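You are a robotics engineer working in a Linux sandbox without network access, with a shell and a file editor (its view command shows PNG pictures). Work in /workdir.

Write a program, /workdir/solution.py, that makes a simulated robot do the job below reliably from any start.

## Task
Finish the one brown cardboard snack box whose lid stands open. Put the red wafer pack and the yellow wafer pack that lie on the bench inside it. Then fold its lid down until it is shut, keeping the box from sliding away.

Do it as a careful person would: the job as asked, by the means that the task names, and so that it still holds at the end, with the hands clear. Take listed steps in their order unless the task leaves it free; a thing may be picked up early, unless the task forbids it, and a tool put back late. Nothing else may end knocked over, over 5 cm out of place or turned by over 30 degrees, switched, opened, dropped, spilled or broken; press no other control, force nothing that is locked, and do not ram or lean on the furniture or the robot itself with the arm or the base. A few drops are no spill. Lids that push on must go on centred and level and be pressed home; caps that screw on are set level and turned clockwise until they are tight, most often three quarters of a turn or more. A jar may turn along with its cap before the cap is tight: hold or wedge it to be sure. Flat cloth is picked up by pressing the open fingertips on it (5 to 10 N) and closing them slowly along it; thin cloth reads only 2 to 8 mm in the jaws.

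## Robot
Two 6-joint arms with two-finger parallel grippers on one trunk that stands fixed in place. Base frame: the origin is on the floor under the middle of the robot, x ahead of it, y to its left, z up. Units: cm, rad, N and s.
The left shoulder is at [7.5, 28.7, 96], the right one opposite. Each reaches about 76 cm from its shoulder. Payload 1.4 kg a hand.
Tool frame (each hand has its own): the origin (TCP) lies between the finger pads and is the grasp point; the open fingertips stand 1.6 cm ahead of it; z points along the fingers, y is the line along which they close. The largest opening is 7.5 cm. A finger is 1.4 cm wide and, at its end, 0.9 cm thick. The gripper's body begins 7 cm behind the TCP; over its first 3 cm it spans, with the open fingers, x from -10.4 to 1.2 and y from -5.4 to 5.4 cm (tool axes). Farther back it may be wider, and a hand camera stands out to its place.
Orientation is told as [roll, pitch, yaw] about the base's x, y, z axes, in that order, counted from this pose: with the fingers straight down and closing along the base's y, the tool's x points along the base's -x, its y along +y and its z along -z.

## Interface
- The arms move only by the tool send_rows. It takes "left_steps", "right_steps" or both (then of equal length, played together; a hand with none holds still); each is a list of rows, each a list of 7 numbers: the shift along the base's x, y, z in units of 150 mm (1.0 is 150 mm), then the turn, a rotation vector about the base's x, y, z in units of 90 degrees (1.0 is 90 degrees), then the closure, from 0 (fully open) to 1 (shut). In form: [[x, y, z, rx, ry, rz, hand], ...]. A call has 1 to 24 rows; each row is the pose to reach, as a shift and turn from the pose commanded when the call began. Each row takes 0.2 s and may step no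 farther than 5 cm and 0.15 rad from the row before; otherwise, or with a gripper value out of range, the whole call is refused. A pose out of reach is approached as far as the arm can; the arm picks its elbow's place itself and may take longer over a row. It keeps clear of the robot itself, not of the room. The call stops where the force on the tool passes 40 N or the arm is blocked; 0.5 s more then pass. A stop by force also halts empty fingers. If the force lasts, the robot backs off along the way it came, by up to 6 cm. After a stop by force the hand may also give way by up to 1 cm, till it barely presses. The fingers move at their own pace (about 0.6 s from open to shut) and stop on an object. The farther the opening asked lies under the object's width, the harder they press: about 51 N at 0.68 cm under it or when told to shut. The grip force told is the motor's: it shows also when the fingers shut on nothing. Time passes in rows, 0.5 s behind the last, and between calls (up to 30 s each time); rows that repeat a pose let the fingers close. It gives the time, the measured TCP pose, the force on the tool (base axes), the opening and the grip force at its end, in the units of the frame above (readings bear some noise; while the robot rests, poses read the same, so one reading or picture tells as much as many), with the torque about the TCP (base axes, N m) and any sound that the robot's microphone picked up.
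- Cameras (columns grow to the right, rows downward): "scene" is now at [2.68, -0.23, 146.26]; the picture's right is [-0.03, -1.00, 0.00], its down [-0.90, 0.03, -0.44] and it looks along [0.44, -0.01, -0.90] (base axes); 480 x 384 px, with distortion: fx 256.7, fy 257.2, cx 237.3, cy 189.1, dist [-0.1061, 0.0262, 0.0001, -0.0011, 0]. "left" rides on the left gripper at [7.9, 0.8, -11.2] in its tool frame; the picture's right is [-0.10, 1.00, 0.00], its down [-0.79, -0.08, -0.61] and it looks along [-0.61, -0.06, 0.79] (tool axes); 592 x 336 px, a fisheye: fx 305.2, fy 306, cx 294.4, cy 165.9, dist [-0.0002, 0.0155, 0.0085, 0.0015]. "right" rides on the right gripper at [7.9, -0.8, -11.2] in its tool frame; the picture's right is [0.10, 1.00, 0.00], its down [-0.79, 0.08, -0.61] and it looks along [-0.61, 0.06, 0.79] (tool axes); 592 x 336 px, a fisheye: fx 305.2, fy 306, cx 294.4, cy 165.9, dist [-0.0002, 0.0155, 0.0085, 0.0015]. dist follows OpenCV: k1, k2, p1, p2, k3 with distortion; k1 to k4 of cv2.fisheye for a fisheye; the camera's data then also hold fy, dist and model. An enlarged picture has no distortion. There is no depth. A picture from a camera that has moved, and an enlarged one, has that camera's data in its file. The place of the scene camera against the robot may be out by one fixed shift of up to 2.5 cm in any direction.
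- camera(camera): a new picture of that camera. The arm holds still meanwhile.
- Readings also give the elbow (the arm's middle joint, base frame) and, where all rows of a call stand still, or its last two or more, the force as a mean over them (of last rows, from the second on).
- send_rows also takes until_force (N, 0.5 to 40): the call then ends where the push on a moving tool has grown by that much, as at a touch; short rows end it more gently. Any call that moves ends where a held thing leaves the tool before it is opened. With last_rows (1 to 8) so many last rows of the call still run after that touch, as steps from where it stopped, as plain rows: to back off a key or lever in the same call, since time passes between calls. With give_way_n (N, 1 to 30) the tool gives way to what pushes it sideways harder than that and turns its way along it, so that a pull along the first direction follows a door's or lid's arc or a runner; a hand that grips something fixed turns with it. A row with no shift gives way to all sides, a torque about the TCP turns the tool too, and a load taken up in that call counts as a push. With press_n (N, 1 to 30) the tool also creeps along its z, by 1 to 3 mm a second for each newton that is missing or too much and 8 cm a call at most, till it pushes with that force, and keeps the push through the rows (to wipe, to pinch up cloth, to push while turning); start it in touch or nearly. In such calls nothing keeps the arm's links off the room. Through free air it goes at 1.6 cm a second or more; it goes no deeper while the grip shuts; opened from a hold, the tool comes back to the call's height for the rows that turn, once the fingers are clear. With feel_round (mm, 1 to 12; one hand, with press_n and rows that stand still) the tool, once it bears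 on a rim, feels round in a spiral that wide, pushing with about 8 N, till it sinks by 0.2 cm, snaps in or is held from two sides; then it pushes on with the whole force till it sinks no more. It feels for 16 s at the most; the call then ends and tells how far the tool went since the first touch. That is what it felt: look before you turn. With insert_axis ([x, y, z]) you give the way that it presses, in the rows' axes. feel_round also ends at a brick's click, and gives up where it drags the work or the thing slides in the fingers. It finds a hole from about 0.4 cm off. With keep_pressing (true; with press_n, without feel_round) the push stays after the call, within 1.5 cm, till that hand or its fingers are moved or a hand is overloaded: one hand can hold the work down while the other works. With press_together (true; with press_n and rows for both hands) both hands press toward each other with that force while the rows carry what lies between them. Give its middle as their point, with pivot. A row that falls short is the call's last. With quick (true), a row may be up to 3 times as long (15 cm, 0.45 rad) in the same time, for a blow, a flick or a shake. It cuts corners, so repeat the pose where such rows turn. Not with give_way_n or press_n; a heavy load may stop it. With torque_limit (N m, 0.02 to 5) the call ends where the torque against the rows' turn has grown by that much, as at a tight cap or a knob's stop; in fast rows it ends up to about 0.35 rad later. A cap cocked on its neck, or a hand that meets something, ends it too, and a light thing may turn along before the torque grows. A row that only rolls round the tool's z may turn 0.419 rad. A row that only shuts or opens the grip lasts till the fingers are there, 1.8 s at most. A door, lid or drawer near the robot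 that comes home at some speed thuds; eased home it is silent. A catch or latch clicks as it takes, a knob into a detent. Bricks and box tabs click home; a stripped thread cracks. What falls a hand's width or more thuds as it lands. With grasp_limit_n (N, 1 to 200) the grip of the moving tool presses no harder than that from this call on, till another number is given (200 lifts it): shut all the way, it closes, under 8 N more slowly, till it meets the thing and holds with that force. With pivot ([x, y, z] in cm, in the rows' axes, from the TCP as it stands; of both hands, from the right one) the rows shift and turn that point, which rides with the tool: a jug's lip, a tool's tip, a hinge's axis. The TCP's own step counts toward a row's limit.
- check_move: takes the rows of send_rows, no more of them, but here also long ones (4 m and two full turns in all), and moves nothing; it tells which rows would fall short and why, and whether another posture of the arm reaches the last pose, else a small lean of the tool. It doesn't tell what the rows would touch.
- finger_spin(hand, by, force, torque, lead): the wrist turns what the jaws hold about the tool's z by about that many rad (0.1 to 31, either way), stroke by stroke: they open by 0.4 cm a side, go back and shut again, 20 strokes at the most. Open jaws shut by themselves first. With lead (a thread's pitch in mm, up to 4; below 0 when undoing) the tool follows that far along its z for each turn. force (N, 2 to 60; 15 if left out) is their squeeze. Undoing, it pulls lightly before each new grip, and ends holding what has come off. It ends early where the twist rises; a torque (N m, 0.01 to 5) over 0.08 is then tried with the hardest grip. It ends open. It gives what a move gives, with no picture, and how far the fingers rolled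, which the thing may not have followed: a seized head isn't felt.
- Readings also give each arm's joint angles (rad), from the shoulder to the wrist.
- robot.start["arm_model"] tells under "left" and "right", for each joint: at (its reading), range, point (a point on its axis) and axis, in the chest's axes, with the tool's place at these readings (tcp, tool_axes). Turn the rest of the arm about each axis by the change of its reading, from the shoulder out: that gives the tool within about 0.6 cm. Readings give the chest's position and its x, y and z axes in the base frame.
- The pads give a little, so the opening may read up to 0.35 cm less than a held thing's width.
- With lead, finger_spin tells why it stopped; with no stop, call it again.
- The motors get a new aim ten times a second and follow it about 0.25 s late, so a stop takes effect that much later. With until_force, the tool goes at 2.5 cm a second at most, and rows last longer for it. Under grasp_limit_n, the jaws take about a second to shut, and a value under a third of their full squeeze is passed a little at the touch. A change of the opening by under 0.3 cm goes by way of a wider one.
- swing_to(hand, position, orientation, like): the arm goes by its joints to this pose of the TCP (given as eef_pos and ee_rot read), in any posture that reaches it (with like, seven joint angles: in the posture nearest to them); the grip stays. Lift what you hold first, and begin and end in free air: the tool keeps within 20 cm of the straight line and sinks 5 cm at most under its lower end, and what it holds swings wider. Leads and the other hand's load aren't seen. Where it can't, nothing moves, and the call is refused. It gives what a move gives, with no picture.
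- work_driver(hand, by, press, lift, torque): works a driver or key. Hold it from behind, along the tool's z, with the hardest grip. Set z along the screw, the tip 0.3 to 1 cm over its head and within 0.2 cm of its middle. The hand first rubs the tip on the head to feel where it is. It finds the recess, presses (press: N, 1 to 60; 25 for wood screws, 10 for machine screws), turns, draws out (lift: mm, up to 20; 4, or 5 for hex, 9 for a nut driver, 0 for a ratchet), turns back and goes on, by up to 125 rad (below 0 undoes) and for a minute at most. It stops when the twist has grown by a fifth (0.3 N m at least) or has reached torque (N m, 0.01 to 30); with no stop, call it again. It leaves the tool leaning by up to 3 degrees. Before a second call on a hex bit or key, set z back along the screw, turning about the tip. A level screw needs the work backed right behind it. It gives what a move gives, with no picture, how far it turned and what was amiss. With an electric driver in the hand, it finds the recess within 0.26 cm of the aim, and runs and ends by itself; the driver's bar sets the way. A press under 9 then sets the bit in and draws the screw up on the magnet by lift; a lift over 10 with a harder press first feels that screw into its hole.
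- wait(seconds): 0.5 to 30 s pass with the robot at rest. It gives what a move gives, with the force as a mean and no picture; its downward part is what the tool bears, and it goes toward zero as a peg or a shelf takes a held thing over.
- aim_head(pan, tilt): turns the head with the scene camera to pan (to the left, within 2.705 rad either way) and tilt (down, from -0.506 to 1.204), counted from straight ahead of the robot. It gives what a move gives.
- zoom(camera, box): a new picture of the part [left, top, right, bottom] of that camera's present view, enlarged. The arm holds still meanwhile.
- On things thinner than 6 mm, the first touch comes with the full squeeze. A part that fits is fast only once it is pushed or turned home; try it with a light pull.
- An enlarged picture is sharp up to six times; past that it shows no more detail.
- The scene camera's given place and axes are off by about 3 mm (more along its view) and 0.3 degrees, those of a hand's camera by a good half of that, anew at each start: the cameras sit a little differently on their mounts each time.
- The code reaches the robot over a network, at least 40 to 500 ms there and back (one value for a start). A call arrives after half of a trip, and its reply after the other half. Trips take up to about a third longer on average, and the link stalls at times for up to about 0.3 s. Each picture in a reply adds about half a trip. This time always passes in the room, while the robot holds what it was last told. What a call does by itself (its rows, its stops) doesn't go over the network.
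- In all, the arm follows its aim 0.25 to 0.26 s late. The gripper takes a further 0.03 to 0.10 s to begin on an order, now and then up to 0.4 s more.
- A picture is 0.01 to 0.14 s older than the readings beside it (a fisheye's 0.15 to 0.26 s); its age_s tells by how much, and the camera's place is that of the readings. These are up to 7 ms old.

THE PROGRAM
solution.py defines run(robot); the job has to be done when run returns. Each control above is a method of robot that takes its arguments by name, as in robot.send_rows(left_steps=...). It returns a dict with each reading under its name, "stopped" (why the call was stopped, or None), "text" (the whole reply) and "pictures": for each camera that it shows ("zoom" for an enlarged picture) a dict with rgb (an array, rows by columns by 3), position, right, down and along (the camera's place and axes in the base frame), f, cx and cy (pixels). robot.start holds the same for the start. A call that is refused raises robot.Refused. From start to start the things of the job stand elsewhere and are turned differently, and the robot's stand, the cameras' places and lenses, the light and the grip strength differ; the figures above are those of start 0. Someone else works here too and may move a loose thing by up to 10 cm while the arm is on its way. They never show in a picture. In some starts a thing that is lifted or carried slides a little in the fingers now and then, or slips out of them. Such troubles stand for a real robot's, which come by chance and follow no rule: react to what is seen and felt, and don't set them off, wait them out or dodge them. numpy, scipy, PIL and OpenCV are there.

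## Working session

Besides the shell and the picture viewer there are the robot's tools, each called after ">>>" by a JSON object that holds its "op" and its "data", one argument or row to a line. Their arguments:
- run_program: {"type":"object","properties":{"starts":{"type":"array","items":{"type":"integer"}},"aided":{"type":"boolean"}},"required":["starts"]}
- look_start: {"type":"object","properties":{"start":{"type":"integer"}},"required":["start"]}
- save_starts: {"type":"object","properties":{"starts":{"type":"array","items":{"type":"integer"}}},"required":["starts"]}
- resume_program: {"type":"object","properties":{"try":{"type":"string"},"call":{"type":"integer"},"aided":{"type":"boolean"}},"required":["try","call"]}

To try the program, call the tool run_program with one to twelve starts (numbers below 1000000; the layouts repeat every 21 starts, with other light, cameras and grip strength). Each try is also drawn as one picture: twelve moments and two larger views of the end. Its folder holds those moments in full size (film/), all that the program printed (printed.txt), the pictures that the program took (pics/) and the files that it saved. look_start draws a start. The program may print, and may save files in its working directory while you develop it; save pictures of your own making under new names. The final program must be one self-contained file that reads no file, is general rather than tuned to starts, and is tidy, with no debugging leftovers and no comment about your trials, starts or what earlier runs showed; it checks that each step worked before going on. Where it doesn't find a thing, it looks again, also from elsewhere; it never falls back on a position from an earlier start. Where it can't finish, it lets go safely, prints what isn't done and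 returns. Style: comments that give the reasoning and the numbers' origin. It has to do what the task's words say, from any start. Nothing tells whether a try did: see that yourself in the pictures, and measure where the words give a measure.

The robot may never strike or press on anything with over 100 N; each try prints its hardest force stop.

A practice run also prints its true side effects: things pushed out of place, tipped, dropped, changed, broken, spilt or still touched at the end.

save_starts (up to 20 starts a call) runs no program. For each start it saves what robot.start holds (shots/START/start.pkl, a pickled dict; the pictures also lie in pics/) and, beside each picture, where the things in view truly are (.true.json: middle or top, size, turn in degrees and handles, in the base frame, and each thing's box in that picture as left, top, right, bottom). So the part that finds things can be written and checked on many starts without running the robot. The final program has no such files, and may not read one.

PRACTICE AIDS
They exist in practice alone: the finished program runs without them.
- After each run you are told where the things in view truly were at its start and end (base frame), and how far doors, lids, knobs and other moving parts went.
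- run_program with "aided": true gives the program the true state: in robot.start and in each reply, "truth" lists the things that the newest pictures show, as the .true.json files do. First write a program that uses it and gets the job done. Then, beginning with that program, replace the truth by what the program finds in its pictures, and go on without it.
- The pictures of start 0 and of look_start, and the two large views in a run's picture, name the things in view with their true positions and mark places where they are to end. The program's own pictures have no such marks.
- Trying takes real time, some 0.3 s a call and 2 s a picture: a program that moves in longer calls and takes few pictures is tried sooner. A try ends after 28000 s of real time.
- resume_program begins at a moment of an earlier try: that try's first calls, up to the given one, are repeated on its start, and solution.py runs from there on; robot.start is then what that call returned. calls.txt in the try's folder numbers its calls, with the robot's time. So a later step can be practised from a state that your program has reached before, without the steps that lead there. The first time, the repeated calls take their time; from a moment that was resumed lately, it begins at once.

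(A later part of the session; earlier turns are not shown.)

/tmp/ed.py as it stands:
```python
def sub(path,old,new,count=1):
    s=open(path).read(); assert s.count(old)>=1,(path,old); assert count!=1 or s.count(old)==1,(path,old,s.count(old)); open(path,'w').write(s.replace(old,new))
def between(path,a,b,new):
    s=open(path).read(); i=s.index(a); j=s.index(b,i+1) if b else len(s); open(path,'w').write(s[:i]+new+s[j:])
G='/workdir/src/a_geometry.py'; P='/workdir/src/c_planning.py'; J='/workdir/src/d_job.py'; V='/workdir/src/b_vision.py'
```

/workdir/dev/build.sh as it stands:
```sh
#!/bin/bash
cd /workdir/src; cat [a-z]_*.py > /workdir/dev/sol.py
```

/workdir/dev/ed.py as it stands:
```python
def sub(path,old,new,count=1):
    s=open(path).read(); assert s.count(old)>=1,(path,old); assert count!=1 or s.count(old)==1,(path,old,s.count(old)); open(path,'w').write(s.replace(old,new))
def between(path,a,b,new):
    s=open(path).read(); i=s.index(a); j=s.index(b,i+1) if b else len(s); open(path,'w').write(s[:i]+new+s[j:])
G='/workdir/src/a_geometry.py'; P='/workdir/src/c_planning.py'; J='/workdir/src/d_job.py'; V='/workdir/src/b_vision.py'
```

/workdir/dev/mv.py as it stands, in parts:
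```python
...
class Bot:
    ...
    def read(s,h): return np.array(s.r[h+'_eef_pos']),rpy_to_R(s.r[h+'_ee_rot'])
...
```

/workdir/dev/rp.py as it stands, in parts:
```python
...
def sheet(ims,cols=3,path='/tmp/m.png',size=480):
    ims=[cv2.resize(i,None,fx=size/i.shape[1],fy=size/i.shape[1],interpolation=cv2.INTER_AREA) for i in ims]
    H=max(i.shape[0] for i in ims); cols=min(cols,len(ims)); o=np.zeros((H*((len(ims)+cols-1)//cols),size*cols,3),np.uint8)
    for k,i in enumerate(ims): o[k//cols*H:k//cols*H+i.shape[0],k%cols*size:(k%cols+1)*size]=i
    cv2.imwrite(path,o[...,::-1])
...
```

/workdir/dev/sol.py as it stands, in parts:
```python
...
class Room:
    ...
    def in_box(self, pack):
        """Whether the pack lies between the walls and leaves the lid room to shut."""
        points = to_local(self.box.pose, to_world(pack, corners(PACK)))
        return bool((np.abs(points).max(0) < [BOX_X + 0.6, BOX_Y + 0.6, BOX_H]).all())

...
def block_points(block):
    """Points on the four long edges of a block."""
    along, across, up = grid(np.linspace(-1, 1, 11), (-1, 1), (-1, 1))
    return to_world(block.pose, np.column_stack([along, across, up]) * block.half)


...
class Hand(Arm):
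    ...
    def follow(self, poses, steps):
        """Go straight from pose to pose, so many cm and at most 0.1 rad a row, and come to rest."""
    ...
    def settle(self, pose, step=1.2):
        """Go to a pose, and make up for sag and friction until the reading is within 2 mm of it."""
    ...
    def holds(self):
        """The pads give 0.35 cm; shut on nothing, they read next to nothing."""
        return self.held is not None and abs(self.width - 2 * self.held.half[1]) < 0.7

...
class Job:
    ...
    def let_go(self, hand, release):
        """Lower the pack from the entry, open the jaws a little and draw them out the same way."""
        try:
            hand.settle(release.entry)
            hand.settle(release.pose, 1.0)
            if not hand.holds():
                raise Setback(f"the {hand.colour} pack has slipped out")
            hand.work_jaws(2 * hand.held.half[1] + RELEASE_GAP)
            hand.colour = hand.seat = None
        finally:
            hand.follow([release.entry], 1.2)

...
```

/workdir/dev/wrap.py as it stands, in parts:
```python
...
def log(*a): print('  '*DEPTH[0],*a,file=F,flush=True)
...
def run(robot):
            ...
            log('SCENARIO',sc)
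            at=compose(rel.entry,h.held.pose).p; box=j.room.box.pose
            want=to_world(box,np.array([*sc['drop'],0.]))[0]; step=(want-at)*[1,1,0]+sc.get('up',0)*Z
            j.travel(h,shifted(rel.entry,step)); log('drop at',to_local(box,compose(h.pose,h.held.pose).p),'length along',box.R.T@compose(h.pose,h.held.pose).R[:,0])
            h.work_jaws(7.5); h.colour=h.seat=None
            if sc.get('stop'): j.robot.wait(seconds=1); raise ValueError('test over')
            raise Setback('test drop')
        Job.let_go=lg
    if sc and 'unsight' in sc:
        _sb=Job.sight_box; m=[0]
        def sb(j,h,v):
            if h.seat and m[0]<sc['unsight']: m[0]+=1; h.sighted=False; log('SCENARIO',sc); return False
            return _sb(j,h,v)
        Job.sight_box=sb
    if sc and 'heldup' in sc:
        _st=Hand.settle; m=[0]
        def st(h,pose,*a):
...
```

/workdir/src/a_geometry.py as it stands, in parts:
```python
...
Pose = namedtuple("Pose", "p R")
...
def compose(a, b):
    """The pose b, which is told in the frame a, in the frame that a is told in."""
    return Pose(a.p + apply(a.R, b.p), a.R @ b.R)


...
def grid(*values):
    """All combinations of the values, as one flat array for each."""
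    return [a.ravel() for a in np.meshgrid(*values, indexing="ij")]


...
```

```bash
cd /workdir; sed -n 331,605p src/c_planning.py
```

```text
            for flip in (0, np.pi):
                put = compose(Pose(laid.p, laid.R @ turn(Z, flip)), invert(held.pose))
                reach = np.minimum(first.reach(put), first.reach(shifted(put, ENTRY * Z)))
                totals = costs + 0.5 * grasp.cost + 3 * short_of(reach, 2)
                for i in np.argsort(totals)[:8]:
                    if totals[i] < bound and reach[i] > 1 and first.clearance(others, take(put, i), FULL_OPENING, held) > 2:
                        bound, best = totals[i], Plan(totals[i], grasp, Pose(spots[k[i]], laid.R[i]))
    return best


def grip_plan(arms, room, colour, spots, side_costs):
    plan = direct_plan(arms, room, colour, side_costs)
    return relay_plan(arms, room, colour, spots, side_costs, plan.cost if plan else np.inf) or plan


def tool_turns(arm, point):
    """Many orientations for a hand that works near the point, and what their oddness costs."""
    swing, pitch, spin = grid(np.arange(-90, 91, 15), np.arange(10, 81, 10), np.arange(-100, 101, 25))
    R = turn(Z, arm.heading(point) + rad(swing)) @ turn(Y, -rad(pitch))
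    R = R @ turn(Z, rad(spin - swing * np.cos(rad(pitch)))) @ DOWN
    return R, 0.5 * (spin / 90) ** 2 + 0.5 * (swing / 80) ** 2


def over(touch):
    return shifted(backed(touch, 3.0), Z)


def drag_plan(arms, room, colour, surface):
    """How shut fingertips, pressed on a pack, best slide it to where it can be gripped, or None."""
    pack, others = room.packs[colour], room.without(colour)
    block = lying(pack)
    heading, length = grid(rad(np.arange(0, 360, 20)), (5.0, 9.0))
    steps = length[:, None] * turn(Z, heading)[..., 0]
    ends = pack.p + steps
    # The pack is to end 9 cm from the box and from under its lid, and on bare bench.
    costs = 0.1 * length + 0.5 * short_of(others.distance(ends[:, None] + np.outer((0, 8, 15), Z)).min(1), 9)
    costs += 0.3 * np.linalg.norm(ends[:, None] - surface.spots, axis=-1).min(1, initial=10)
    safe = surface.inside(ends) > min(3, surface.inside(pack.p))
    best = None
    for k in sorted(np.flatnonzero(safe & (way_out(others, block, steps) > 0.5)), key=lambda k: costs[k]):
        if best and best.cost < costs[k]:
            break
        if not any(grasps(arm, others.having(colour, shifted(pack, steps[k])), colour) for arm in arms):
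            continue
        for arm, along in itertools.product(arms, (0, -2.8, 2.8)):
            top = to_world(block.pose, np.array([along, 0, block.half[2]]))[0]
            turns, oddness = tool_turns(arm, top)
            touches = Pose(top - apply(turns, TIP), turns)
            way = [shifted(pose, t * steps[k]) for pose in (touches, over(touches)) for t in (0, 0.5, 1)]
            reach = np.minimum.reduce([arm.reach(poses) for poses in way])
            tips_first = (SHUT_FINGERS @ turns[:, 2].T).min(0) > -0.6
            index = np.flatnonzero((reach > 0.7) & tips_first)
            if len(index):
                clear = np.minimum.reduce([arm.clearance(others, take(poses, index), 0) for poses in way])
                totals = np.where(clear > 0.5, costs[k] + 0.2 * abs(along) + oddness[index] + short_of(clear, 2)
                                  + short_of(reach[index], 2) + turns[index, 2, 2] + 1, np.inf)
                if totals.min() < (best.cost if best else np.inf):
                    best = Drag(totals.min(), arm, take(touches, index[totals.argmin()]), steps[k])
    return best


def box_looks(arm, room, margin):
    """Poses from which the hand's camera sees the box and as much of its floor as may be, best
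    first and well apart.  The fingers leave the view free up to 25 degrees off the tool's z, and a
    lid nearer than 15 cm would fill it."""
    target = room.box.pose.p + 5 * Z
    swing, pitch, spin, off, distance = grid((-25, 0, 25), (0, 12, 24, 36, 48), (-80, -40, 0, 40, 80),
                                             (8, 16), (26, 31, 36))
    R = turn(Z, arm.heading(target) + rad(swing)) @ turn(Y, -rad(pitch)) @ turn(Z, rad(spin)) @ DOWN
    eyes = target - distance[:, None] * apply(R @ turn(Y, -rad(off)), Z)
    poses = Pose(eyes - apply(R, CAMERA), R)
    index = np.flatnonzero(arm.reach(poses) > 2)
    index = index[arm.clearance(room, take(poses, index), FULL_OPENING) > margin]
    floor = np.column_stack(grid(np.linspace(-5.5, 5.5, 6), np.linspace(-4.5, 4.5, 6), [2.0]))
    faces = box_shape(room.box.lid).faces
    costs = [4 * hidden(to_local(room.box.pose, eyes[k]), floor, faces).mean() + distance[k] / 15
             + short_of(lid_distance(room.box, eyes[k]), 15) / 5
             + abs(spin[k]) / 100 + abs(swing[k]) / 80 + abs(off[k] - 16) / 40 for k in index]
    chosen = []
    for k in index[np.argsort(costs)]:
        if len(chosen) < 3 and all(np.linalg.norm(eyes[k] - eyes[j]) > 7 for j in chosen):
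            chosen.append(k)
    return [take(poses, k) for k in chosen]


def route(arm, room, surface, goal, width, held, other, margin):
    """Joint angles at the corners of a short way from the arm's pose to the goal, or None.

    The corners are chosen among places round both ends and postures scattered between them.
    Between corners the joints turn evenly, which stays within reach.  other: the other arm's balls.
    """
    def places_round(pose):
        level = [0 * Z, *(6 * turn(Z, arm.heading(pose.p) + rad(np.arange(0, 360, 45)))[..., 0])]
        steps = [step + up * Z for step in level + [-2.3 * level[1]] for up in (0, 5, 10, 16, 23)]
        steps += [-back * pose.R[:, 2] for back in (4, 9)]
        poses = Pose(pose.p + np.array(steps), np.tile(pose.R, (len(steps), 1, 1)))
        return arm.joints(take(poses, (arm.reach(poses) > 0.3) | (np.arange(len(steps)) == 0)))

    def room_at(poses):
        """The clearance, with 1 cm more asked over the bench, for what else lies there."""
        height = to_world(poses, low_points(width, held))[..., 2].min(-1) - room.bench
        return np.minimum.reduce([arm.clearance(room, poses, width, held), height - 1,
                                  gap_between(arm.outline(poses, width), other) - 1])

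    def load_at(poses):
        return to_world(poses, held.pose.p)[:, 0]

    def tolls(poses):
        """Near an end that is itself tight, the clearance has only to grow.  A load may slip, so it
        had better stay low, and either 4 cm within the bench or as far as it is at an end."""
        clear, apart = room_at(poses), np.linalg.norm(poses.p[:, None] - ends.p, axis=-1)
        lack = short_of(clear, np.minimum(margin, (end_room + 0.2 * apart).min(1)))
        toll = 40 * lack * (1 + lack)
        if held:
            load = load_at(poses)
            out = short_of(surface.inside(load), min(4, surface.inside(load_at(ends)).min() - 0.5))
            toll += 15 * out * (1 + out) + 5 * short_of(room.bench + SAFE_FALL, load[:, 2])
        return np.where(clear < min(0.5, end_room.min() - 0.3), np.inf, toll)

    first, last = places_round(arm.pose), places_round(goal)[::-1]
    ends = arm.tool(np.array([first[0], last[-1]]))
    end_room = room_at(ends)
    poses = arm.tool(np.linspace(first[0], last[-1], len(SCATTER)) + SCATTER)
    if held:                                            # more places, with the load low round the box
        ring = room.box.pose.p + (13 + 12 * np.abs(SCATTER[:, :1])) * turn(Z, 20 * SCATTER[:, 1])[..., 0]
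        low = shifted(poses, ring + (ENTRY + 3 + 8 * SCATTER[:, 2:3]) * Z - load_at(poses))
        poses = Pose(*map(np.concatenate, zip(poses, low)))
    q = arm.joints(take(poses, (arm.reach(poses) > 1) & (poses.p[:, 0] > STAND)))
    q = np.concatenate([first, q, last])
    places = arm.tool(q)
    lengths = np.maximum(np.linalg.norm(places.p[:, None] - places.p, axis=-1), 12 * np.abs(q[:, None] - q).max(-1))
    # A corner counts as 4 cm, and a load is kept low.
    heights = load_at(places)[:, 2] - room.bench if held else np.zeros(len(q))
    costs, at_corners = 4 + lengths * (1 + 0.02 * (heights[:, None] + heights)), tolls(places)
    known, checked = costs + np.maximum(at_corners[:, None], at_corners), set()
    # The cheapest way by what is known is checked, until one turns out as good as it seemed.  Where
    # one does not, the middles of all legs from its corners are checked too.
    best, bound = None, np.inf
    while len(checked) < 3000:
        hoped, previous = dijkstra(known, indices=0, return_predecessors=True)
        if not 1.15 * hoped[-1] < bound:
            break
        way = [len(q) - 1]
        while way[0]:
            way.insert(0, previous[way[0]])
        for a, b in set(zip(way, way[1:])) - checked:
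            checked |= {(a, b), (b, a)}
            between = arm.tool(np.linspace(q[a], q[b], 2 + int(lengths[a, b] / 1.8)))
            known[a, b] = known[b, a] = costs[a, b] + tolls(between).max()
        if known[way[:-1], way[1:]].sum() < bound:
            best, bound = q[way], known[way[:-1], way[1:]].sum()
        for a in set(way) - checked if 1.15 * hoped[-1] < bound else ():
            checked.add(a)
            known[a] = known[:, a] = np.maximum(known[a], costs[a] + tolls(arm.tool((q[a] + q) / 2)))
    return best


Closing = namedtuple("Closing", "cost pusher R touch angles holder stop leave")

# The lid is pushed to from behind with shut fingers.  Places for their tips, along the hinge and
# away from it: well out for leverage, but about 2 cm inside the edges.  Those at the sides serve a lid
# that leans away from the robot, which a hand can only hook from the side.
TOUCHES = [(0, 9.4)] + [(s * x, r) for x, r in ((2.5, 9.4), (4.7, 9.2), (4.7, 7.0), (5.3, 5.5)) for s in (-1, 1)]


def push_poses(box, R, touch, angles):
    """Tool poses that hold the lid at these angles, and the slant of the touch at each.

    Where the tips cannot lie on the lid, the fingers' side bears on its edge and pushes askew.
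    """
    lid = compose(box.pose, lid_frame(angles))
    x, y, z = np.moveaxis(SHUT_FINGERS @ (R.T @ lid.R), -1, 0)
    beyond = np.maximum(np.abs(x + touch[0]) - LID_X, touch[1] - y - LID_LENGTH)
    rise, more = (np.where(beyond < grown, -z, 0).max(-1) for grown in (0, 1))
    tips = np.column_stack([touch[0] + 0 * rise, -touch[1] + 0 * rise, rise])
    return Pose(lid.p + apply(lid.R, tips) - R @ TIP, np.tile(R, (len(angles), 1, 1))), np.arctan(more - rise)


def way_behind(box, first, slant):
    """The two poses by which the fingers get to the first push: back along them, and off the touch."""
    normal, along = compose(box.pose, lid_frame(box.lid)).R[:, 2], first.R[:, 2]
    outward = unit(normal * (along @ normal) - along + 1e-9)
    behind = shifted(first, 1.8 * (np.cos(slant) * normal + np.sin(slant) * outward))
    return backed(behind, 5.0), behind


def pushes(arm, room, angles):
    """The best ways for an arm to push the lid through the angles, as (cost, R, touch, poses)."""
    turns, oddness = tool_turns(arm, room.box.pose.p)
    lid, options = compose(room.box.pose, lid_frame(angles[[0, -1]])), []
    for touch in TOUCHES:
        # The last push had better go down the fingers than across them.
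        costs = oddness + 0.2 * abs(touch[0]) + 0.3 * (9.4 - touch[1]) + 2 * short_of(-turns[:, 2, 2], 0.75)
        first, last = (Pose(tip - apply(turns, TIP), turns)
                       for tip in to_world(lid, np.array([[touch[0], -touch[1], 1.5]]))[:, 0])
        for k in np.flatnonzero(np.minimum(arm.reach(first), arm.reach(last)) > 0.5):
            slant = np.degrees(push_poses(room.box, turns[k], touch, angles[:1])[1][0])
            # With friction at about 0.5, a push more than 63 degrees askew would jam.
            if slant < 58:
                options.append((costs[k] + (short_of(20, slant) / 20) ** 2, turns[k], touch))
    chosen = []
    for cost, R, touch in sorted(options, key=lambda option: option[0]):
        poses, slants = push_poses(room.box, R, touch, angles)
        before = stack(way_behind(room.box, take(poses, 0), slants[0]))
        reach = min(arm.reach(poses).min(), arm.reach(before).min())
        if reach > 0.5 and arm.clearance(room, before, 0).min() > 0.4:
            centres, radii = arm.balls(poses)
            clear = min((np.minimum(room.with_lid(angle).distance(at), at[:, 2] - room.bench) - radii).min()
                        for angle, at in zip(angles, centres))
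            if clear > 0.5:
                chosen.append((cost + short_of(clear, 2) + short_of(reach, 2), R, touch, poses))
                if len(chosen) == 40:
                    break
    return chosen


def before_stop(box, stop):
    return shifted(stop, 2.0 * (Z - stop.R[..., 2] - box.pose.R[:, 1]))


def stops(arm, room, angles):
    """Poses with shut fingers against the middle of the front wall, as (cost, pose, at how many of
    the angles the lid is clear of the hand)."""
    box, fingers = room.box, finger_points(0)
    turns, oddness = tool_turns(arm, box.pose.p - BOX_Y * box.pose.R[:, 1])
    seen = (fingers - TIP) @ np.swapaxes(turns, -1, -2) @ box.pose.R
    # The tips stand 2 cm high: over anything flat on the bench and under the lid's flap.
    ahead = np.where(seen[..., 2] < BOX_H - 2, seen[..., 1], 0).max(1)
    tips = np.column_stack([0 * ahead, -BOX_Y - ahead, 2 + 0 * ahead])
    poses = Pose(to_world(box.pose, tips) - apply(turns, TIP), turns)
    reach = np.minimum(arm.reach(poses), arm.reach(before_stop(box, poses)))
    costs = oddness + short_of(reach, 2) + ahead
    chosen = []
    for k in sorted(np.flatnonzero(reach > 0.5), key=lambda k: costs[k]):
        pose = take(poses, k)
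        (centres, radii), points = arm.balls(pose), to_world(pose, fingers)
        clear = (np.minimum(room.distance(centres), centres[:, 2] - room.bench) - radii).min()
        if clear > 1.2 and points[:, 2].min() > room.bench + 1.2:
            free = [min(lid_distance(lid, points).min(), (lid_distance(lid, centres) - radii).min()) > 0.9
                    for lid in (Box(box.pose, angle) for angle in angles)]
            chosen.append((costs[k] + short_of(clear, 3), pose, (free + [False]).index(False)))
            if len(chosen) == 60:
                break
    return chosen


def closing_plan(arms, room, end):
    """Which hand pushes the lid to the angle end and how, and how the other stops the box, or None.

    The push drives the box forward while the lid is upright and hardly at all under 50 degrees.
    The holder stays as long as there is room for it: up to the angle with the index leave.
    """
    angles = np.linspace(room.box.lid, end, 2 + int((room.box.lid - end) / rad(9)))
    best = None
    for pusher, holder in (arms, arms[::-1]):
        ways = pushes(pusher, room, angles)
        holds = [(*stop, holder.outline(stop[1], 0)) for stop in stops(holder, room, angles)] if ways else []
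        for cost, R, touch, poses in ways:
            options = [Closing(cost + 2 + np.degrees(angles[0]) / 5, pusher, R, touch, angles, None, None, 0)]
            sweep = pusher.outline(poses, 0)
            for more, stop, count, balls in holds:
                if best is None or cost + more < best.cost:
                    leave = ((gap_between(sweep, balls) > 2.5)[:count].tolist() + [False]).index(False) - 1
                    if leave > 0:
                        left = np.degrees(angles[leave] - end)
                        options.append(Closing(cost + more + left / 30 + short_of(50, left) / 4,
                                               pusher, R, touch, angles, holder, stop, leave))
            best = min(options + ([best] if best else []), key=lambda option: option.cost)
    return best


def stroke_plan(arms, room):
    """All the way if a hand can, else to 45 degrees, from where a second stroke is easy."""
    plan = closing_plan(arms, room, 0)
    return plan if plan or room.box.lid < rad(70) else closing_plan(arms, room, rad(45))
```

```bash
cd /workdir/runs; for s in 77 161; do echo == $s; grep -E "^ *(T |> (fetch|drag|let_go|fold_lid|put_on)|!|SCEN|drop|\?\?)" 033_start$s/log.txt | awk '{ if ($1=="T") { match($0,/box \[[^]]*\] [-0-9.]*/); b=substr($0,RSTART,RLENGTH); if (b!=last && RSTART>0) {print "      T",b; last=b} } else print substr($0,1,170) }'; done
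```

```text
== 77
      T box [52.6, -0.6, 71.1] -64.0
   > fetch red right G(0.0 P([ 46.3 -21.   74.4] z[ 0.3  -0.36 -0.88] y129) roll 0 [0. 0. 5.])
     > let_go right Rel(1.9 P([53.8 -3.4 75. ] z[ 0.47  0.1  -0.87] y-150) [2.2 0.  1.6])
      T box [52.6, -0.7, 71.1] -64.0
   > fetch yellow left G(2.3 P([62.8 15.7 74.6] z[ 0.16 -0.68 -0.72] y94) roll 5 [-0.44  1.83  4.63])
     SCENARIO {'drop': [-9.5, 1], 'nth': 2}
     drop at [-9.58  0.69  9.89] length along [-0.   -1.    0.01]
      T box [53.0, 0.0, 71.1] -69.0
   ! put_in_box test drop
 ! stow test drop
   > fetch yellow left G(10.6 P([45.5  7.9 75. ] z[ 0.62 -0.34 -0.71] y171) roll -10 [0. 0. 5.])
      T box [53.1, -0.1, 71.1] -68.0
      T box [53.6, -2.6, 71.1] -69.0
      T box [54.6, -2.2, 71.1] -77.0
   > put_on_bench left
     > let_go left Rel(2.4 P([45.   7.5 76.9] z[ 0.69 -0.02 -0.72] y-138) [0.  0.  0.3])
   > fetch yellow right G(2.7 P([47.1  7.2 74.7] z[ 0.46  0.13 -0.88] y-152) roll -5 [0. 0. 5.])
      T box [55.0, -2.2, 71.1] -78.0
      T box [55.0, -2.1, 71.9] -78.0
      T box [55.1, -2.0, 71.1] -77.0
     > let_go right Rel(3.0 P([53.3 -1.6 76.7] z[ 0.44  0.14 -0.89] y-169) [-2.2  0.   1.6])
          ?? ["right hand out of reach, approached as far as the arm can: row 1 (row 1: the arm can't take that pose from this posture; short by 0.0 cm and 0.052 rad)"] [
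       ! work_jaws the right arm was stopped (out of reach)
     ! let_go the right arm was stopped (out of reach)
   ! put_in_box the right arm was stopped (out of reach)
 ! stow the right arm was stopped (out of reach)
 > fold_lid 
      T box [55.2, -2.3, 71.1] -77.0
== 161
      T box [52.6, -0.6, 71.1] -64.0
   > fetch red right G(0.0 P([ 47.  -18.9  74.6] z[ 0.22 -0.27 -0.94] y129) roll 0 [0. 0. 5.])
     SCENARIO {'drop': [-9.5, 1]}
     drop at [-9.47  1.03 11.93] length along [ 0.01 -0.99 -0.17]
   ! put_in_box test drop
 ! stow test drop
   > drag red
      T box [53.9, -2.1, 71.1] -64.0
   > drag red
      T box [55.1, -3.6, 71.1] -65.0
   > fetch yellow left G(2.0 P([64.  17.8 75. ] z[ 0.15 -0.57 -0.81] y94) roll 5 [-0.4   1.51  4.75])
     > let_go left Rel(3.0 P([56.6 -4.1 76.2] z[ 0.6   0.03 -0.8 ] y-137) [2.7 0.  1.6])
   > fetch red right G(0.6 P([52.2 15.9 74.9] z[ 0.53  0.27 -0.81] y-164) roll 5 [-1.39 -0.7   4.75])
     > let_go right Rel(2.8 P([55.2  0.1 76.2] z[ 0.42  0.5  -0.76] y-170) [-3.7  0.   1.6])
      T box [55.1, -3.5, 71.1] -65.0
 > fold_lid 
      !! None ["left joints allow a turn about the tool's z of: [2.793, -1.222]", 'heard: thud'] [-3.0, 0.3, 5.1]
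      T box [55.2, -3.7, 71.1] -65.0
```

```bash
cd /workdir/runs; grep -n -E "SCENARIO" -A75 033_start161/log.txt | grep -E "find_pack|drag|T |settle|_plan" | cut -c1-200
```

```text
47-        T pack [50.0, 8.5, 72.0] -150.0 0 box [52.6, -0.6, 71.1] -64.0 pack [62.4, 16.0, 72.0] 84.0 0 lid 122.7 
59-   > find_packs 
60-     - find_pack v041 red -> Fit(1.08 n177 P([51.8  9.9 73.4] z[-0.01  0.    1.  ] y-150))  [0.8s]
61-     - find_pack v042 yellow -> Fit(0.99 n177 P([64.1 17.3 73.6] z[-0.01 -0.01  1.  ] y84))  [0.3s]
65-   - direct_plan red [1.38 1.86 0.   0.  ] -> None  [1.6s]
66-   - relay_plan red [1.38 1.86 0.   0.  ] inf -> None  [2.4s]
71-   - direct_plan red [1.38 1.86 0.   0.  ] -> None  [1.5s]
72-   - relay_plan red [1.38 1.86 0.   0.  ] inf -> None  [2.3s]
73-   > drag red
74-     - drag_plan red -> Drag(4.3 left P([51.  10.5 75.6] z[ 0.5  -0.4  -0.77] y-151) [-1.56  8.86  0.  ])  [5.2s]
79-       - settle left P([49.5 11.7 78.9] z[ 0.5  -0.4  -0.77] y-151) -> None err [ 0.05 -0.04  0.08] 0.4 lead [-0.22  0.16 -0.5 ] w0.02 [0.1s]
81-      T pack [52.5, 7.2, 72.0] -154.0 0 box [53.9, -2.1, 71.1] -64.0 pack [62.4, 16.0, 72.0] 84.0 0 lid 119.9 
87-   > find_packs 
88-     - find_pack v060 red -> Fit(1.06 n176 P([54.1  8.5 73.6] z[-0. -0.  1.] y-154))  [0.3s]
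89-     - find_pack v061 yellow -> Fit(0.98 n177 P([64.1 17.3 73.6] z[-0.01 -0.01  1.  ] y84))  [0.3s]
93-   - direct_plan red [2.24 2.29 0.4  0.  ] -> None  [1.2s]
94-   - relay_plan red [2.24 2.29 0.4  0.  ] inf -> None  [1.7s]
95-   > drag red
96-     - drag_plan red -> Drag(4.7 left P([53.3  9.1 75.8] z[ 0.5  -0.41 -0.77] y-152) [-1.56  8.86  0.  ])  [2.0s]
101-       - settle left P([51.8 10.3 79.1] z[ 0.5  -0.41 -0.77] y-152) -> None err [-0.15 -0.   -0.06] 0.3 lead [-0.34 -0.11 -0.55] w0.02 [0.0s]
103-      T pack [50.9, 14.8, 72.0] -160.0 0 box [55.1, -3.6, 71.1] -65.0 pack [62.4, 16.0, 72.0] 84.0 0 lid 120.0 
109-   > find_packs 
110-     - find_pack v074 red -> Fit(1.08 n141 P([52.6 16.2 73.6] z[-0. -0.  1.] y-160))  [0.6s]
111-     - find_pack v075 yellow -> Fit(0.99 n177 P([64.1 17.3 73.7] z[-0.01 -0.01  1.  ] y84))  [0.2s]
115-   - direct_plan yellow [2.24 2.29 0.   0.  ] -> Plan(4.3 left G(2.0 P([64.  17.8 75. ] z[ 0.15 -0.57 -0.81] y94) roll 5 [-0.4   1.51  4.75]) None)  [1.7s]
116-   - relay_plan yellow [2.24 2.29 0.   0.  ] 4.29 -> None  [0.4s]
```

```bash
cd /workdir/runs; sed -n 73,82p 033_start161/log.txt | cut -c1-220;  sed -n 95,104p 033_start161/log.txt | cut -c1-220; awk '$1>=49 && $1<=70' 033_start161/moves.txt | cut -c1-230; grep -l "> drag" */log.txt
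```

```text
   > drag red
     - drag_plan red -> Drag(4.3 left P([51.  10.5 75.6] z[ 0.5  -0.4  -0.77] y-151) [-1.56  8.86  0.  ])  [5.2s]
     > approach left P([49.5 11.7 78.9] z[ 0.5  -0.4  -0.77] y-151)
       - travel left P([49.5 11.7 78.9] z[ 0.5  -0.4  -0.77] y-151) -> None err [-0.27 -0.04  0.55] 0.6 lead [0.  0.  0.4] w0.02 [0.8s]
       - fit_nearby v049 -> Fit(0.61 n304 P([54.2  1.2 72.3] z[-0.01 -0.    1.  ] y-64))  [0.9s]
       - align left P([54.2  1.2 72.3] z[-0.01 -0.    1.  ] y-64) P([54.2  0.7 72.6] z[0. 0. 1.] y-64) -> None shift [1.81 1.29 1.83] slack [ 1.71  0.59 -0.51] [0.0s]
       - settle left P([49.5 11.7 78.9] z[ 0.5  -0.4  -0.77] y-151) -> None err [ 0.05 -0.04  0.08] 0.4 lead [-0.22  0.16 -0.5 ] w0.02 [0.1s]
 > survey 
      T pack [52.5, 7.2, 72.0] -154.0 0 box [53.9, -2.1, 71.1] -64.0 pack [62.4, 16.0, 72.0] 84.0 0 lid 119.9 
   - fit_nearby v056 -> Fit(0.57 n431 P([55.5 -0.7 72.6] z[-0.   -0.01  1.  ] y-64))  [0.7s]
   > drag red
     - drag_plan red -> Drag(4.7 left P([53.3  9.1 75.8] z[ 0.5  -0.41 -0.77] y-152) [-1.56  8.86  0.  ])  [2.0s]
     > approach left P([51.8 10.3 79.1] z[ 0.5  -0.41 -0.77] y-152)
       - travel left P([51.8 10.3 79.1] z[ 0.5  -0.41 -0.77] y-152) -> None err [0.37 0.13 0.95] 0.8 lead [0.  0.  0.4] w0.02 [0.2s]
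       - fit_nearby v063 -> Fit(0.60 n322 P([55.3 -0.9 72.7] z[-0. -0.  1.] y-64))  [0.9s]
       - align left P([55.3 -0.9 72.7] z[-0. -0.  1.] y-64) P([55.5 -0.8 72.6] z[0. 0. 1.] y-64) -> None shift [1.99 1.49 1.73] slack [ 1.71  0.52 -0.26] [0.0s]
       - settle left P([51.8 10.3 79.1] z[ 0.5  -0.41 -0.77] y-152) -> None err [-0.15 -0.   -0.06] 0.3 lead [-0.34 -0.11 -0.55] w0.02 [0.0s]
 > survey 
      T pack [50.9, 14.8, 72.0] -160.0 0 box [55.1, -3.6, 71.1] -65.0 pack [62.4, 16.0, 72.0] 84.0 0 lid 120.0 
   - fit_nearby v070 -> Fit(0.68 n429 P([56.7 -2.2 72.6] z[ 0.   -0.01  1.  ] y-66))  [0.4s]
50 left 2 [-0.01  0.03 -0.03  0.   -0.01  0.    1.  ] [48.33  9.87 78.43] [ 0.29  0.65  0.    2.04 -0.23  1.31  0.78] [ 0.29  0.64  2.03 -0.23  1.31  0.78] [0.8, -1.4, 1.5] []
51 left 2 [-0.01  0.01 -0.05  0.    0.   -0.    1.  ] [48.22 10.12 77.71] [ 0.28  0.66  0.    2.04 -0.26  1.31  0.78] [ 0.28  0.66  2.04 -0.26  1.31  0.78] [0.0, -0.6, 2.1] []
52 left 2 [-0.   -0.   -0.01  0.    0.   -0.    1.  ] [48.19 10.06 77.59] [ 0.29  0.67  0.    2.05 -0.26  1.31  0.78] [ 0.29  0.66  2.05 -0.26  1.31  0.77] [0.0, 0.0, 1.7] []
53 left 24 [-0.    0.52 -0.22  0.   -0.    0.    1.  ] [47.79 17.64 73.28] [ 0.09  0.77  0.    2.1  -0.35  1.19  0.61] [ 0.09  0.77  2.1  -0.35  1.19  0.61] [4.0, -1.0, -3.7] []
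54 left 7 [-0.1   0.08  0.22  0.   -0.    0.    1.  ] [46.49 19.13 76.58] [ 0.06  0.62  0.    2.17 -0.27  1.18  0.58] [ 0.06  0.62  2.17 -0.27  1.18  0.58] [3.3, -1.0, -3.2] []
56 left 21 [-1.56  1.78  1.56  0.35  0.3  -0.24  1.  ] [ 23.07  45.85 100.02] [-0.64 -0.    0.    1.75  1.41  1.57 -0.64] [-0.64 -0.    1.75  1.41  1.56 -0.64] [0.8, -1.0, -1.5] []
61 left 20 [ 1.83 -2.49 -1.49 -0.36 -0.3   0.24  1.  ] [50.83  8.83 78.65] [ 0.3   0.71  0.    1.9  -0.17  1.32  0.78] [ 0.3   0.71  1.9  -0.17  1.32  0.77] [1.9, -0.5, 2.4] []
64 left 2 [-0.01 -0.01  0.01  0.   -0.   -0.    1.  ] [50.59  8.68 78.52] [ 0.3   0.71  0.    1.91 -0.17  1.32  0.78] [ 0.3   0.71  1.91 -0.17  1.32  0.78] [1.4, -0.2, 0.6] []
65 left 2 [-0.02 -0.01 -0.04  0.    0.    0.    1.  ] [50.41  8.52 78.23] [ 0.3   0.71  0.    1.92 -0.19  1.32  0.78] [ 0.31  0.71  1.92 -0.19  1.32  0.78] [0.0, -0.6, 2.2] []
66 left 2 [-0.01  0.   -0.02  0.    0.    0.    1.  ] [50.14  8.53 77.72] [ 0.31  0.72  0.    1.92 -0.19  1.32  0.79] [ 0.31  0.72  1.92 -0.18  1.32  0.79] [-2.9, 1.8, 1.0] []
67 left 24 [-0.02  0.53 -0.19  0.   -0.    0.    1.  ] [50.65 15.56 75.18] [ 0.13  0.77  0.    1.99 -0.3   1.19  0.65] [ 0.13  0.77  1.99 -0.31  1.19  0.65] [3.3, -1.6, -1.8] []
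68 left 6 [-0.08  0.07  0.18  0.   -0.    0.    1.  ] [48.49 17.12 76.87] [ 0.1   0.67  0.    2.06 -0.21  1.19  0.62] [ 0.1   0.67  2.06 -0.21  1.19  0.62] [4.3, -1.3, -3.4] []
70 left 20 [-1.7   1.91  1.55  0.35  0.29 -0.24  1.  ] [ 23.06  45.8  100.06] [-0.64 -0.01  0.    1.75  1.41  1.57 -0.64] [-0.64 -0.01  1.76  1.41  1.57 -0.64] [1.4, -0.4, -1.7] []
016_start17/log.txt
019_start25/log.txt
024_start38/log.txt
031_start56/log.txt
033_start161/log.txt
033_start56/log.txt
```

```bash
cd /workdir/dev; python3 - <<'EOF'
from rp import *
ims=[cv2.imread(p)[...,::-1] for p in sorted(glob.glob('/workdir/runs/033_start161/v0[4-7]*.png'))]
print(sorted(glob.glob('/workdir/runs/033_start161/v0[4-7]*.png')))
sheet([np.ascontiguousarray(i) for i in ims],5,size=320)
EOF
```

```text
['/workdir/runs/033_start161/v041.png', '/workdir/runs/033_start161/v042.png', '/workdir/runs/033_start161/v045.png', '/workdir/runs/033_start161/v046.png', '/workdir/runs/033_start161/v049.png', '/workdir/runs/033_start161/v050.png', '/workdir/runs/033_start161/v056.png', '/workdir/runs/033_start161/v058.png', '/workdir/runs/033_start161/v060.png', '/workdir/runs/033_start161/v061.png', '/workdir/runs/033_start161/v063.png', '/workdir/runs/033_start161/v064.png', '/workdir/runs/033_start161/v070.png', '/workdir/runs/033_start161/v072.png', '/workdir/runs/033_start161/v074.png', '/workdir/runs/033_start161/v075.png', '/workdir/runs/033_start161/v077.png', '/workdir/runs/033_start161/v078.png']
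```

View /tmp/m.png

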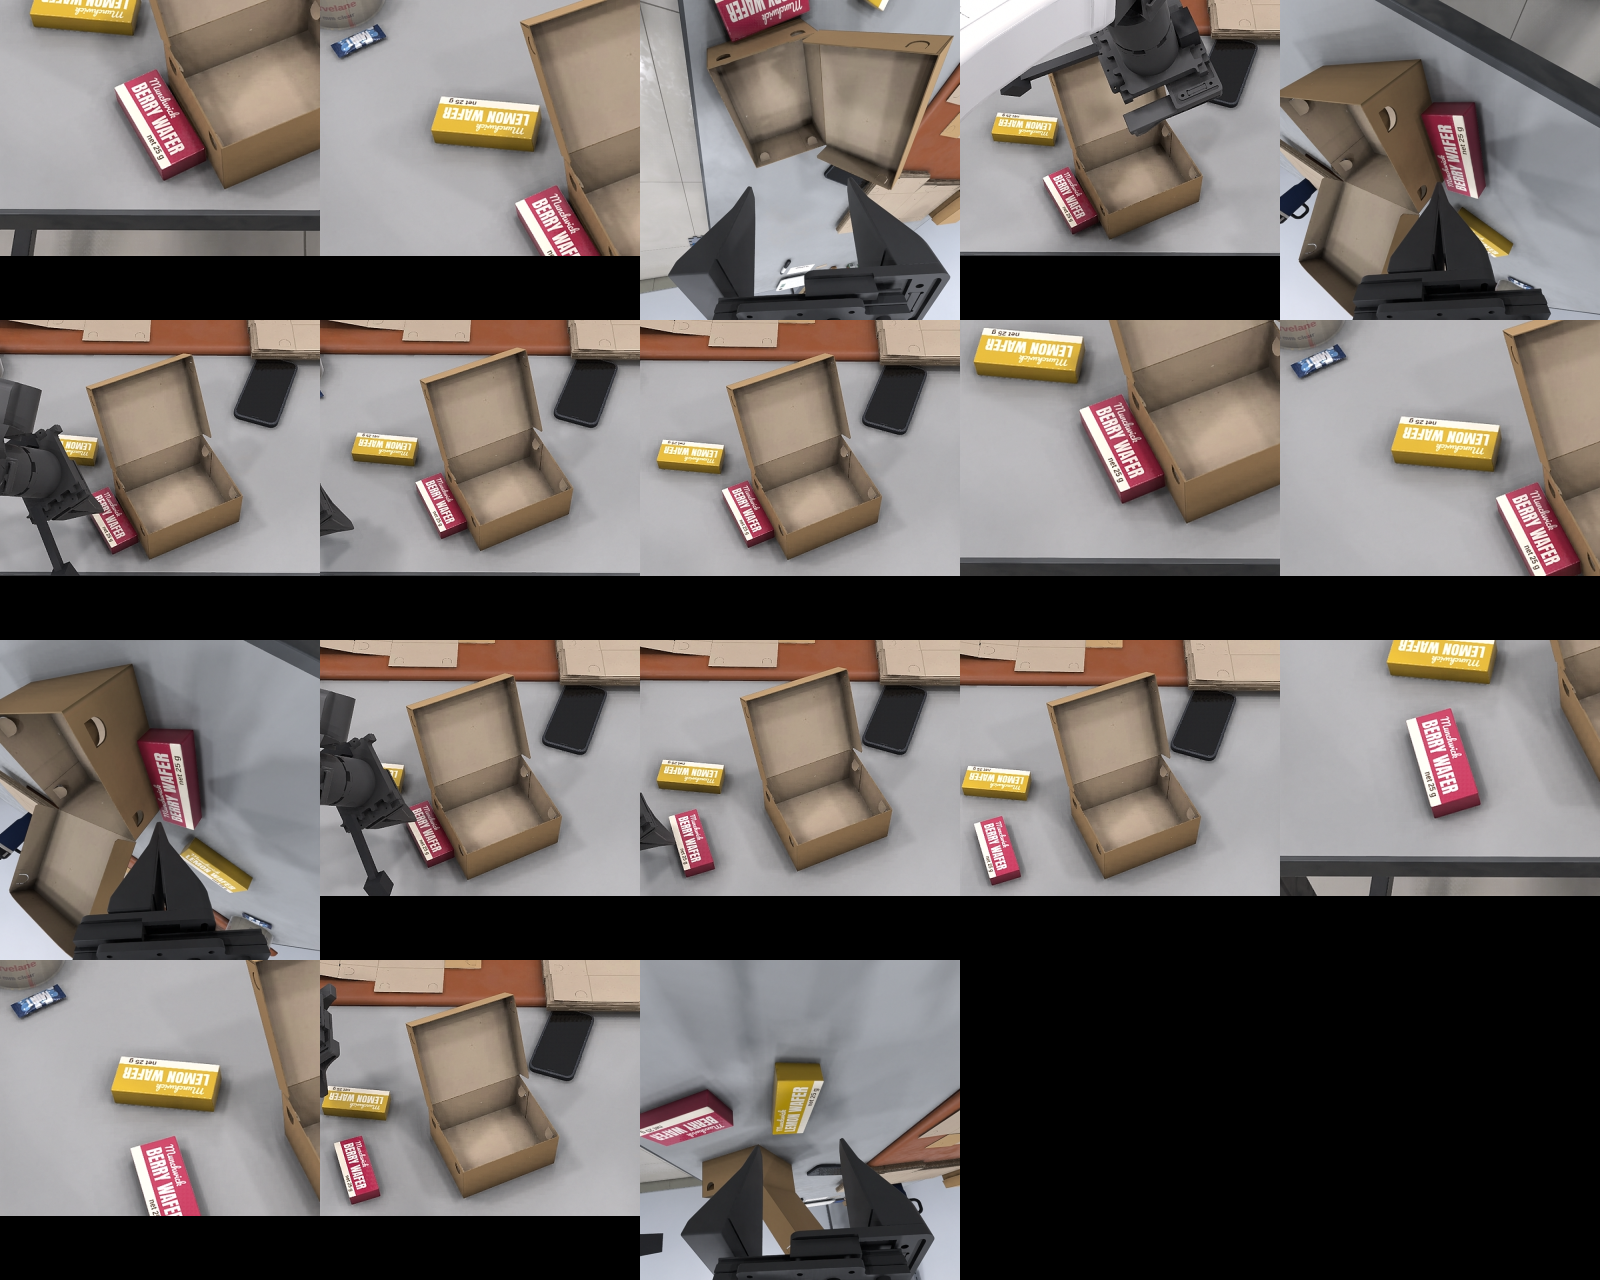

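```bash
cd /workdir/dev; cat > /tmp/e.py <<'EOF'
from ed import *
sub(P,'''    """Points on the four long edges of a block."""
    along, across, up = grid(np.linspace(-1, 1, 11), (-1, 1), (-1, 1))''','''    """Points along a block's top and bottom, so close that a pack on edge cannot pass between them."""
    along, across, up = grid(np.linspace(-1, 1, 11), (-1, 0, 1), (-1, 1))''')
sub(J,'''            hand.settle(release.entry)
            hand.settle(release.pose, 1.0)
            if not hand.holds():''','''            hand.settle(release.entry)
            try:
                hand.settle(release.pose, 1.0)
            except Setback:
                if not self.room.in_box(compose(hand.pose, hand.seat)):
                    raise
                hand.follow([hand.pose], 1.0)           # it has come to rest in the box: stop pressing
            if not hand.holds():''')
s=open('/workdir/dev/wrap.py').read()
s=s.replace("    if sc and 'unsight' in sc:","""    if sc and 'wrongside' in sc:
        _lf=Job.look_for; m=[0]
        def lf(j,h,c):
            r=_lf(j,h,c)
            if c in j.stowed and not m[0]:
                m[0]=1; s=j.stowed[c]; j.stowed[c]=Pose(s.p*[-1,-1,1],s.R); log('SCENARIO',sc,s.p)
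            return r
        Job.look_for=lf
    if sc and 'unsight' in sc:""",1)
open('/workdir/dev/wrap.py','w').write(s)
EOF
PYTHONPATH=. python3 /tmp/e.py; bash build.sh; echo '[{"wrongside":1},{"wrongside":1},{"wrongside":1}]' > scenarios.json; grep -n "settle\|^ *[0-9]* " ../runs/033_start182/calls.txt | sed -n '112,122p' | cut -c1-120
```

```text
112:112 259.9 s send_rows
113:113 262.9 s send_rows
114:114 263.1 s zoom
115:115 270.9 s send_rows
116:116 276.5 s send_rows
117:117 279.3 s send_rows
118:118 279.4 s zoom
119:119 279.9 s zoom
120:120 282.6 s send_rows
121:121 283.7 s send_rows
122:122 285.2 s send_rows
```

>>> {"op": "run_program", "data": {
  "starts": [56,45,50],
  "aided": true
}}

```text
start 56: the program ran to its end; ended at 1130 s after 287 calls; force stops 0; side effects: none; picture: runs/034_start56/film.png
truly, at the start (base frame, cm): wafer pack middle [45.8, -20.4, 72.0], turned 129.0 degrees; snack box top [52.6, -0.6, 71.1], turned -64.0 degrees; wafer pack middle [62.4, 16.0, 72.0], turned 84.0 degrees; lid middle [60.1, 3.1, 83.8], turned to 117.4 degrees (shut 0.0, open 115.0); snack box middle [52.6, -0.6, 74.2], turned -64.0 degrees
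truly, at the end (base frame, cm): wafer pack middle [51.2, 2.2, 72.1], turned -154.0 degrees; snack box top [52.1, 0.3, 71.1], turned -64.0 degrees; wafer pack middle [51.3, 2.9, 74.1], turned -150.0 degrees; lid middle [59.9, 4.1, 83.7], turned to 119.6 degrees (shut 0.0, open 115.0)
truly, parts that move: lid turns from 0 (shut) to 115 (open) degrees: 117.4 at the start, 117.4 to 119.6 on the way, 119.6 at the end; left front corner flap turns from 0 (shut) to 90 (open) degrees: 3.6 at the start, 3.6 to 178.2 on the way, 178.2 at the end; left front corner flap tab turns from 0 (shut) to 60 (open) degrees: -0 at the start, -0 to -0 on the way, -0 at the end; left front corner flap turns from 0 (shut) to 90 (open) degrees: 3.6 at the start, 3.6 to 3.6 on the way, 3.6 at the end; left front corner flap turns from 0 (shut) to 90 (open) degrees: 1.1 at the start, 1.1 to 1.1 on the way, 1.1 at the end; left side wall front tab turns from 0 (shut) to 60 (open) degrees: -0 at the start, -0 to -0 on the way, -0 at the end; front wall turns from 0 (shut) to 90 (open) degrees: 0 at the start, 0 to 0 on the way, 0 at the end; front wall turns from 0 (shut) to 90 (open) degrees: 0 at the start, 0 to 0 on the way, 0 at the end
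Looking again: the left arm was stopped (out of reach).
Looking again: the left hand is held up on its way.
Looking again: the left hand is held up on its way.
Looking again: the left hand is held up on its way.
Looking again: the left hand is held up on its way.
Looking again: the left hand is held up on its way.
Looking again: the left hand is held up on its way.
Looking again: the left hand is held up on its way.
Looking again: the left hand is held up on its way.
Looking again: the left hand is held up on its way.
Not done: the lid is not shut.

start 45: the program ran to its end; ended at 342 s after 134 calls; force stops 0; side effects: none; picture: runs/034_start45/film.png
truly, at the start (base frame, cm): wafer pack middle [62.7, -29.8, 72.0], turned 32.0 degrees; snack box top [58.1, -3.6, 71.1], turned -1.0 degrees; wafer pack middle [49.5, 17.0, 72.0], turned -93.0 degrees; lid middle [58.3, 4.8, 83.8], turned to 117.4 degrees (shut 0.0, open 115.0); snack box middle [58.1, -3.6, 74.2], turned -1.0 degrees
truly, at the end (base frame, cm): wafer pack middle [61.5, -2.9, 72.1], turned 87.0 degrees; wafer pack middle [62.8, -2.8, 74.1], turned -95.0 degrees; lid middle [58.8, -4.2, 77.0], turned to 0.8 degrees (shut 0.0, open 115.0)
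truly, parts that move: lid turns from 0 (shut) to 115 (open) degrees: 117.4 at the start, -0 to 119.6 on the way, 0.8 at the end; left front corner flap turns from 0 (shut) to 90 (open) degrees: 3.6 at the start, 3.6 to 3.6 on the way, 3.6 at the end; left front corner flap tab turns from 0 (shut) to 60 (open) degrees: -0 at the start, -0 to -0 on the way, -0 at the end; left front corner flap turns from 0 (shut) to 90 (open) degrees: 3.6 at the start, 3.6 to 3.6 on the way, 3.6 at the end; left front corner flap turns from 0 (shut) to 90 (open) degrees: 1.1 at the start, 1.1 to 1.1 on the way, 1.1 at the end; front wall turns from 0 (shut) to 90 (open) degrees: 0 at the start, 0 to 0 on the way, 0 at the end; right front corner flap turns from 0 (shut) to 90 (open) degrees: 0 at the start, 0 to 0 on the way, 0 at the end; right side wall turns from 0 (shut) to 90 (open) degrees: 0 at the start, 0 to 0 on the way, 0 at the end
Looking again: the box is not where it was.
Both packs are in the box and its lid is shut.

start 50: the program ran to its end; ended at 352 s after 126 calls; force stops 0; side effects: none; picture: runs/034_start50/film.png
truly, at the start (base frame, cm): wafer pack middle [57.4, -29.8, 72.0], turned 57.0 degrees; snack box top [51.1, -1.1, 71.1], turned -15.0 degrees; wafer pack middle [52.1, 26.2, 72.0], turned -69.0 degrees; lid middle [53.3, 7.0, 83.8], turned to 117.4 degrees (shut 0.0, open 115.0); snack box middle [51.1, -1.1, 74.2], turned -15.0 degrees
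truly, at the end (base frame, cm): wafer pack middle [48.6, -1.0, 72.1], turned 73.0 degrees; snack box top [51.1, -1.3, 71.1], turned -16.0 degrees; wafer pack middle [52.8, -2.4, 73.4], turned -17.0 degrees; lid middle [50.8, -2.3, 77.0], turned to 0.8 degrees (shut 0.0, open 115.0)
truly, parts that move: lid turns from 0 (shut) to 115 (open) degrees: 117.4 at the start, 0 to 118.3 on the way, 0.8 at the end; left front corner flap turns from 0 (shut) to 90 (open) degrees: 3.6 at the start, 3.6 to 3.6 on the way, 3.6 at the end; left front corner flap turns from 0 (shut) to 90 (open) degrees: 1.1 at the start, 1.1 to 1.1 on the way, 1.1 at the end; left front corner flap tab turns from 0 (shut) to 60 (open) degrees: -0 at the start, -0 to -0 on the way, -0 at the end; right front corner flap turns from 0 (shut) to 90 (open) degrees: 0 at the start, 0 to 0 on the way, 0 at the end; front wall turns from 0 (shut) to 90 (open) degrees: 0 at the start, 0 to 0 on the way, 0 at the end; right side wall turns from 0 (shut) to 90 (open) degrees: 0 at the start, 0 to 0 on the way, 0 at the end; left side wall turns from 0 (shut) to 90 (open) degrees: 2.5 at the start, 2.2 to 2.5 on the way, 2.2 at the end
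Both packs are in the box and its lid is shut.
```

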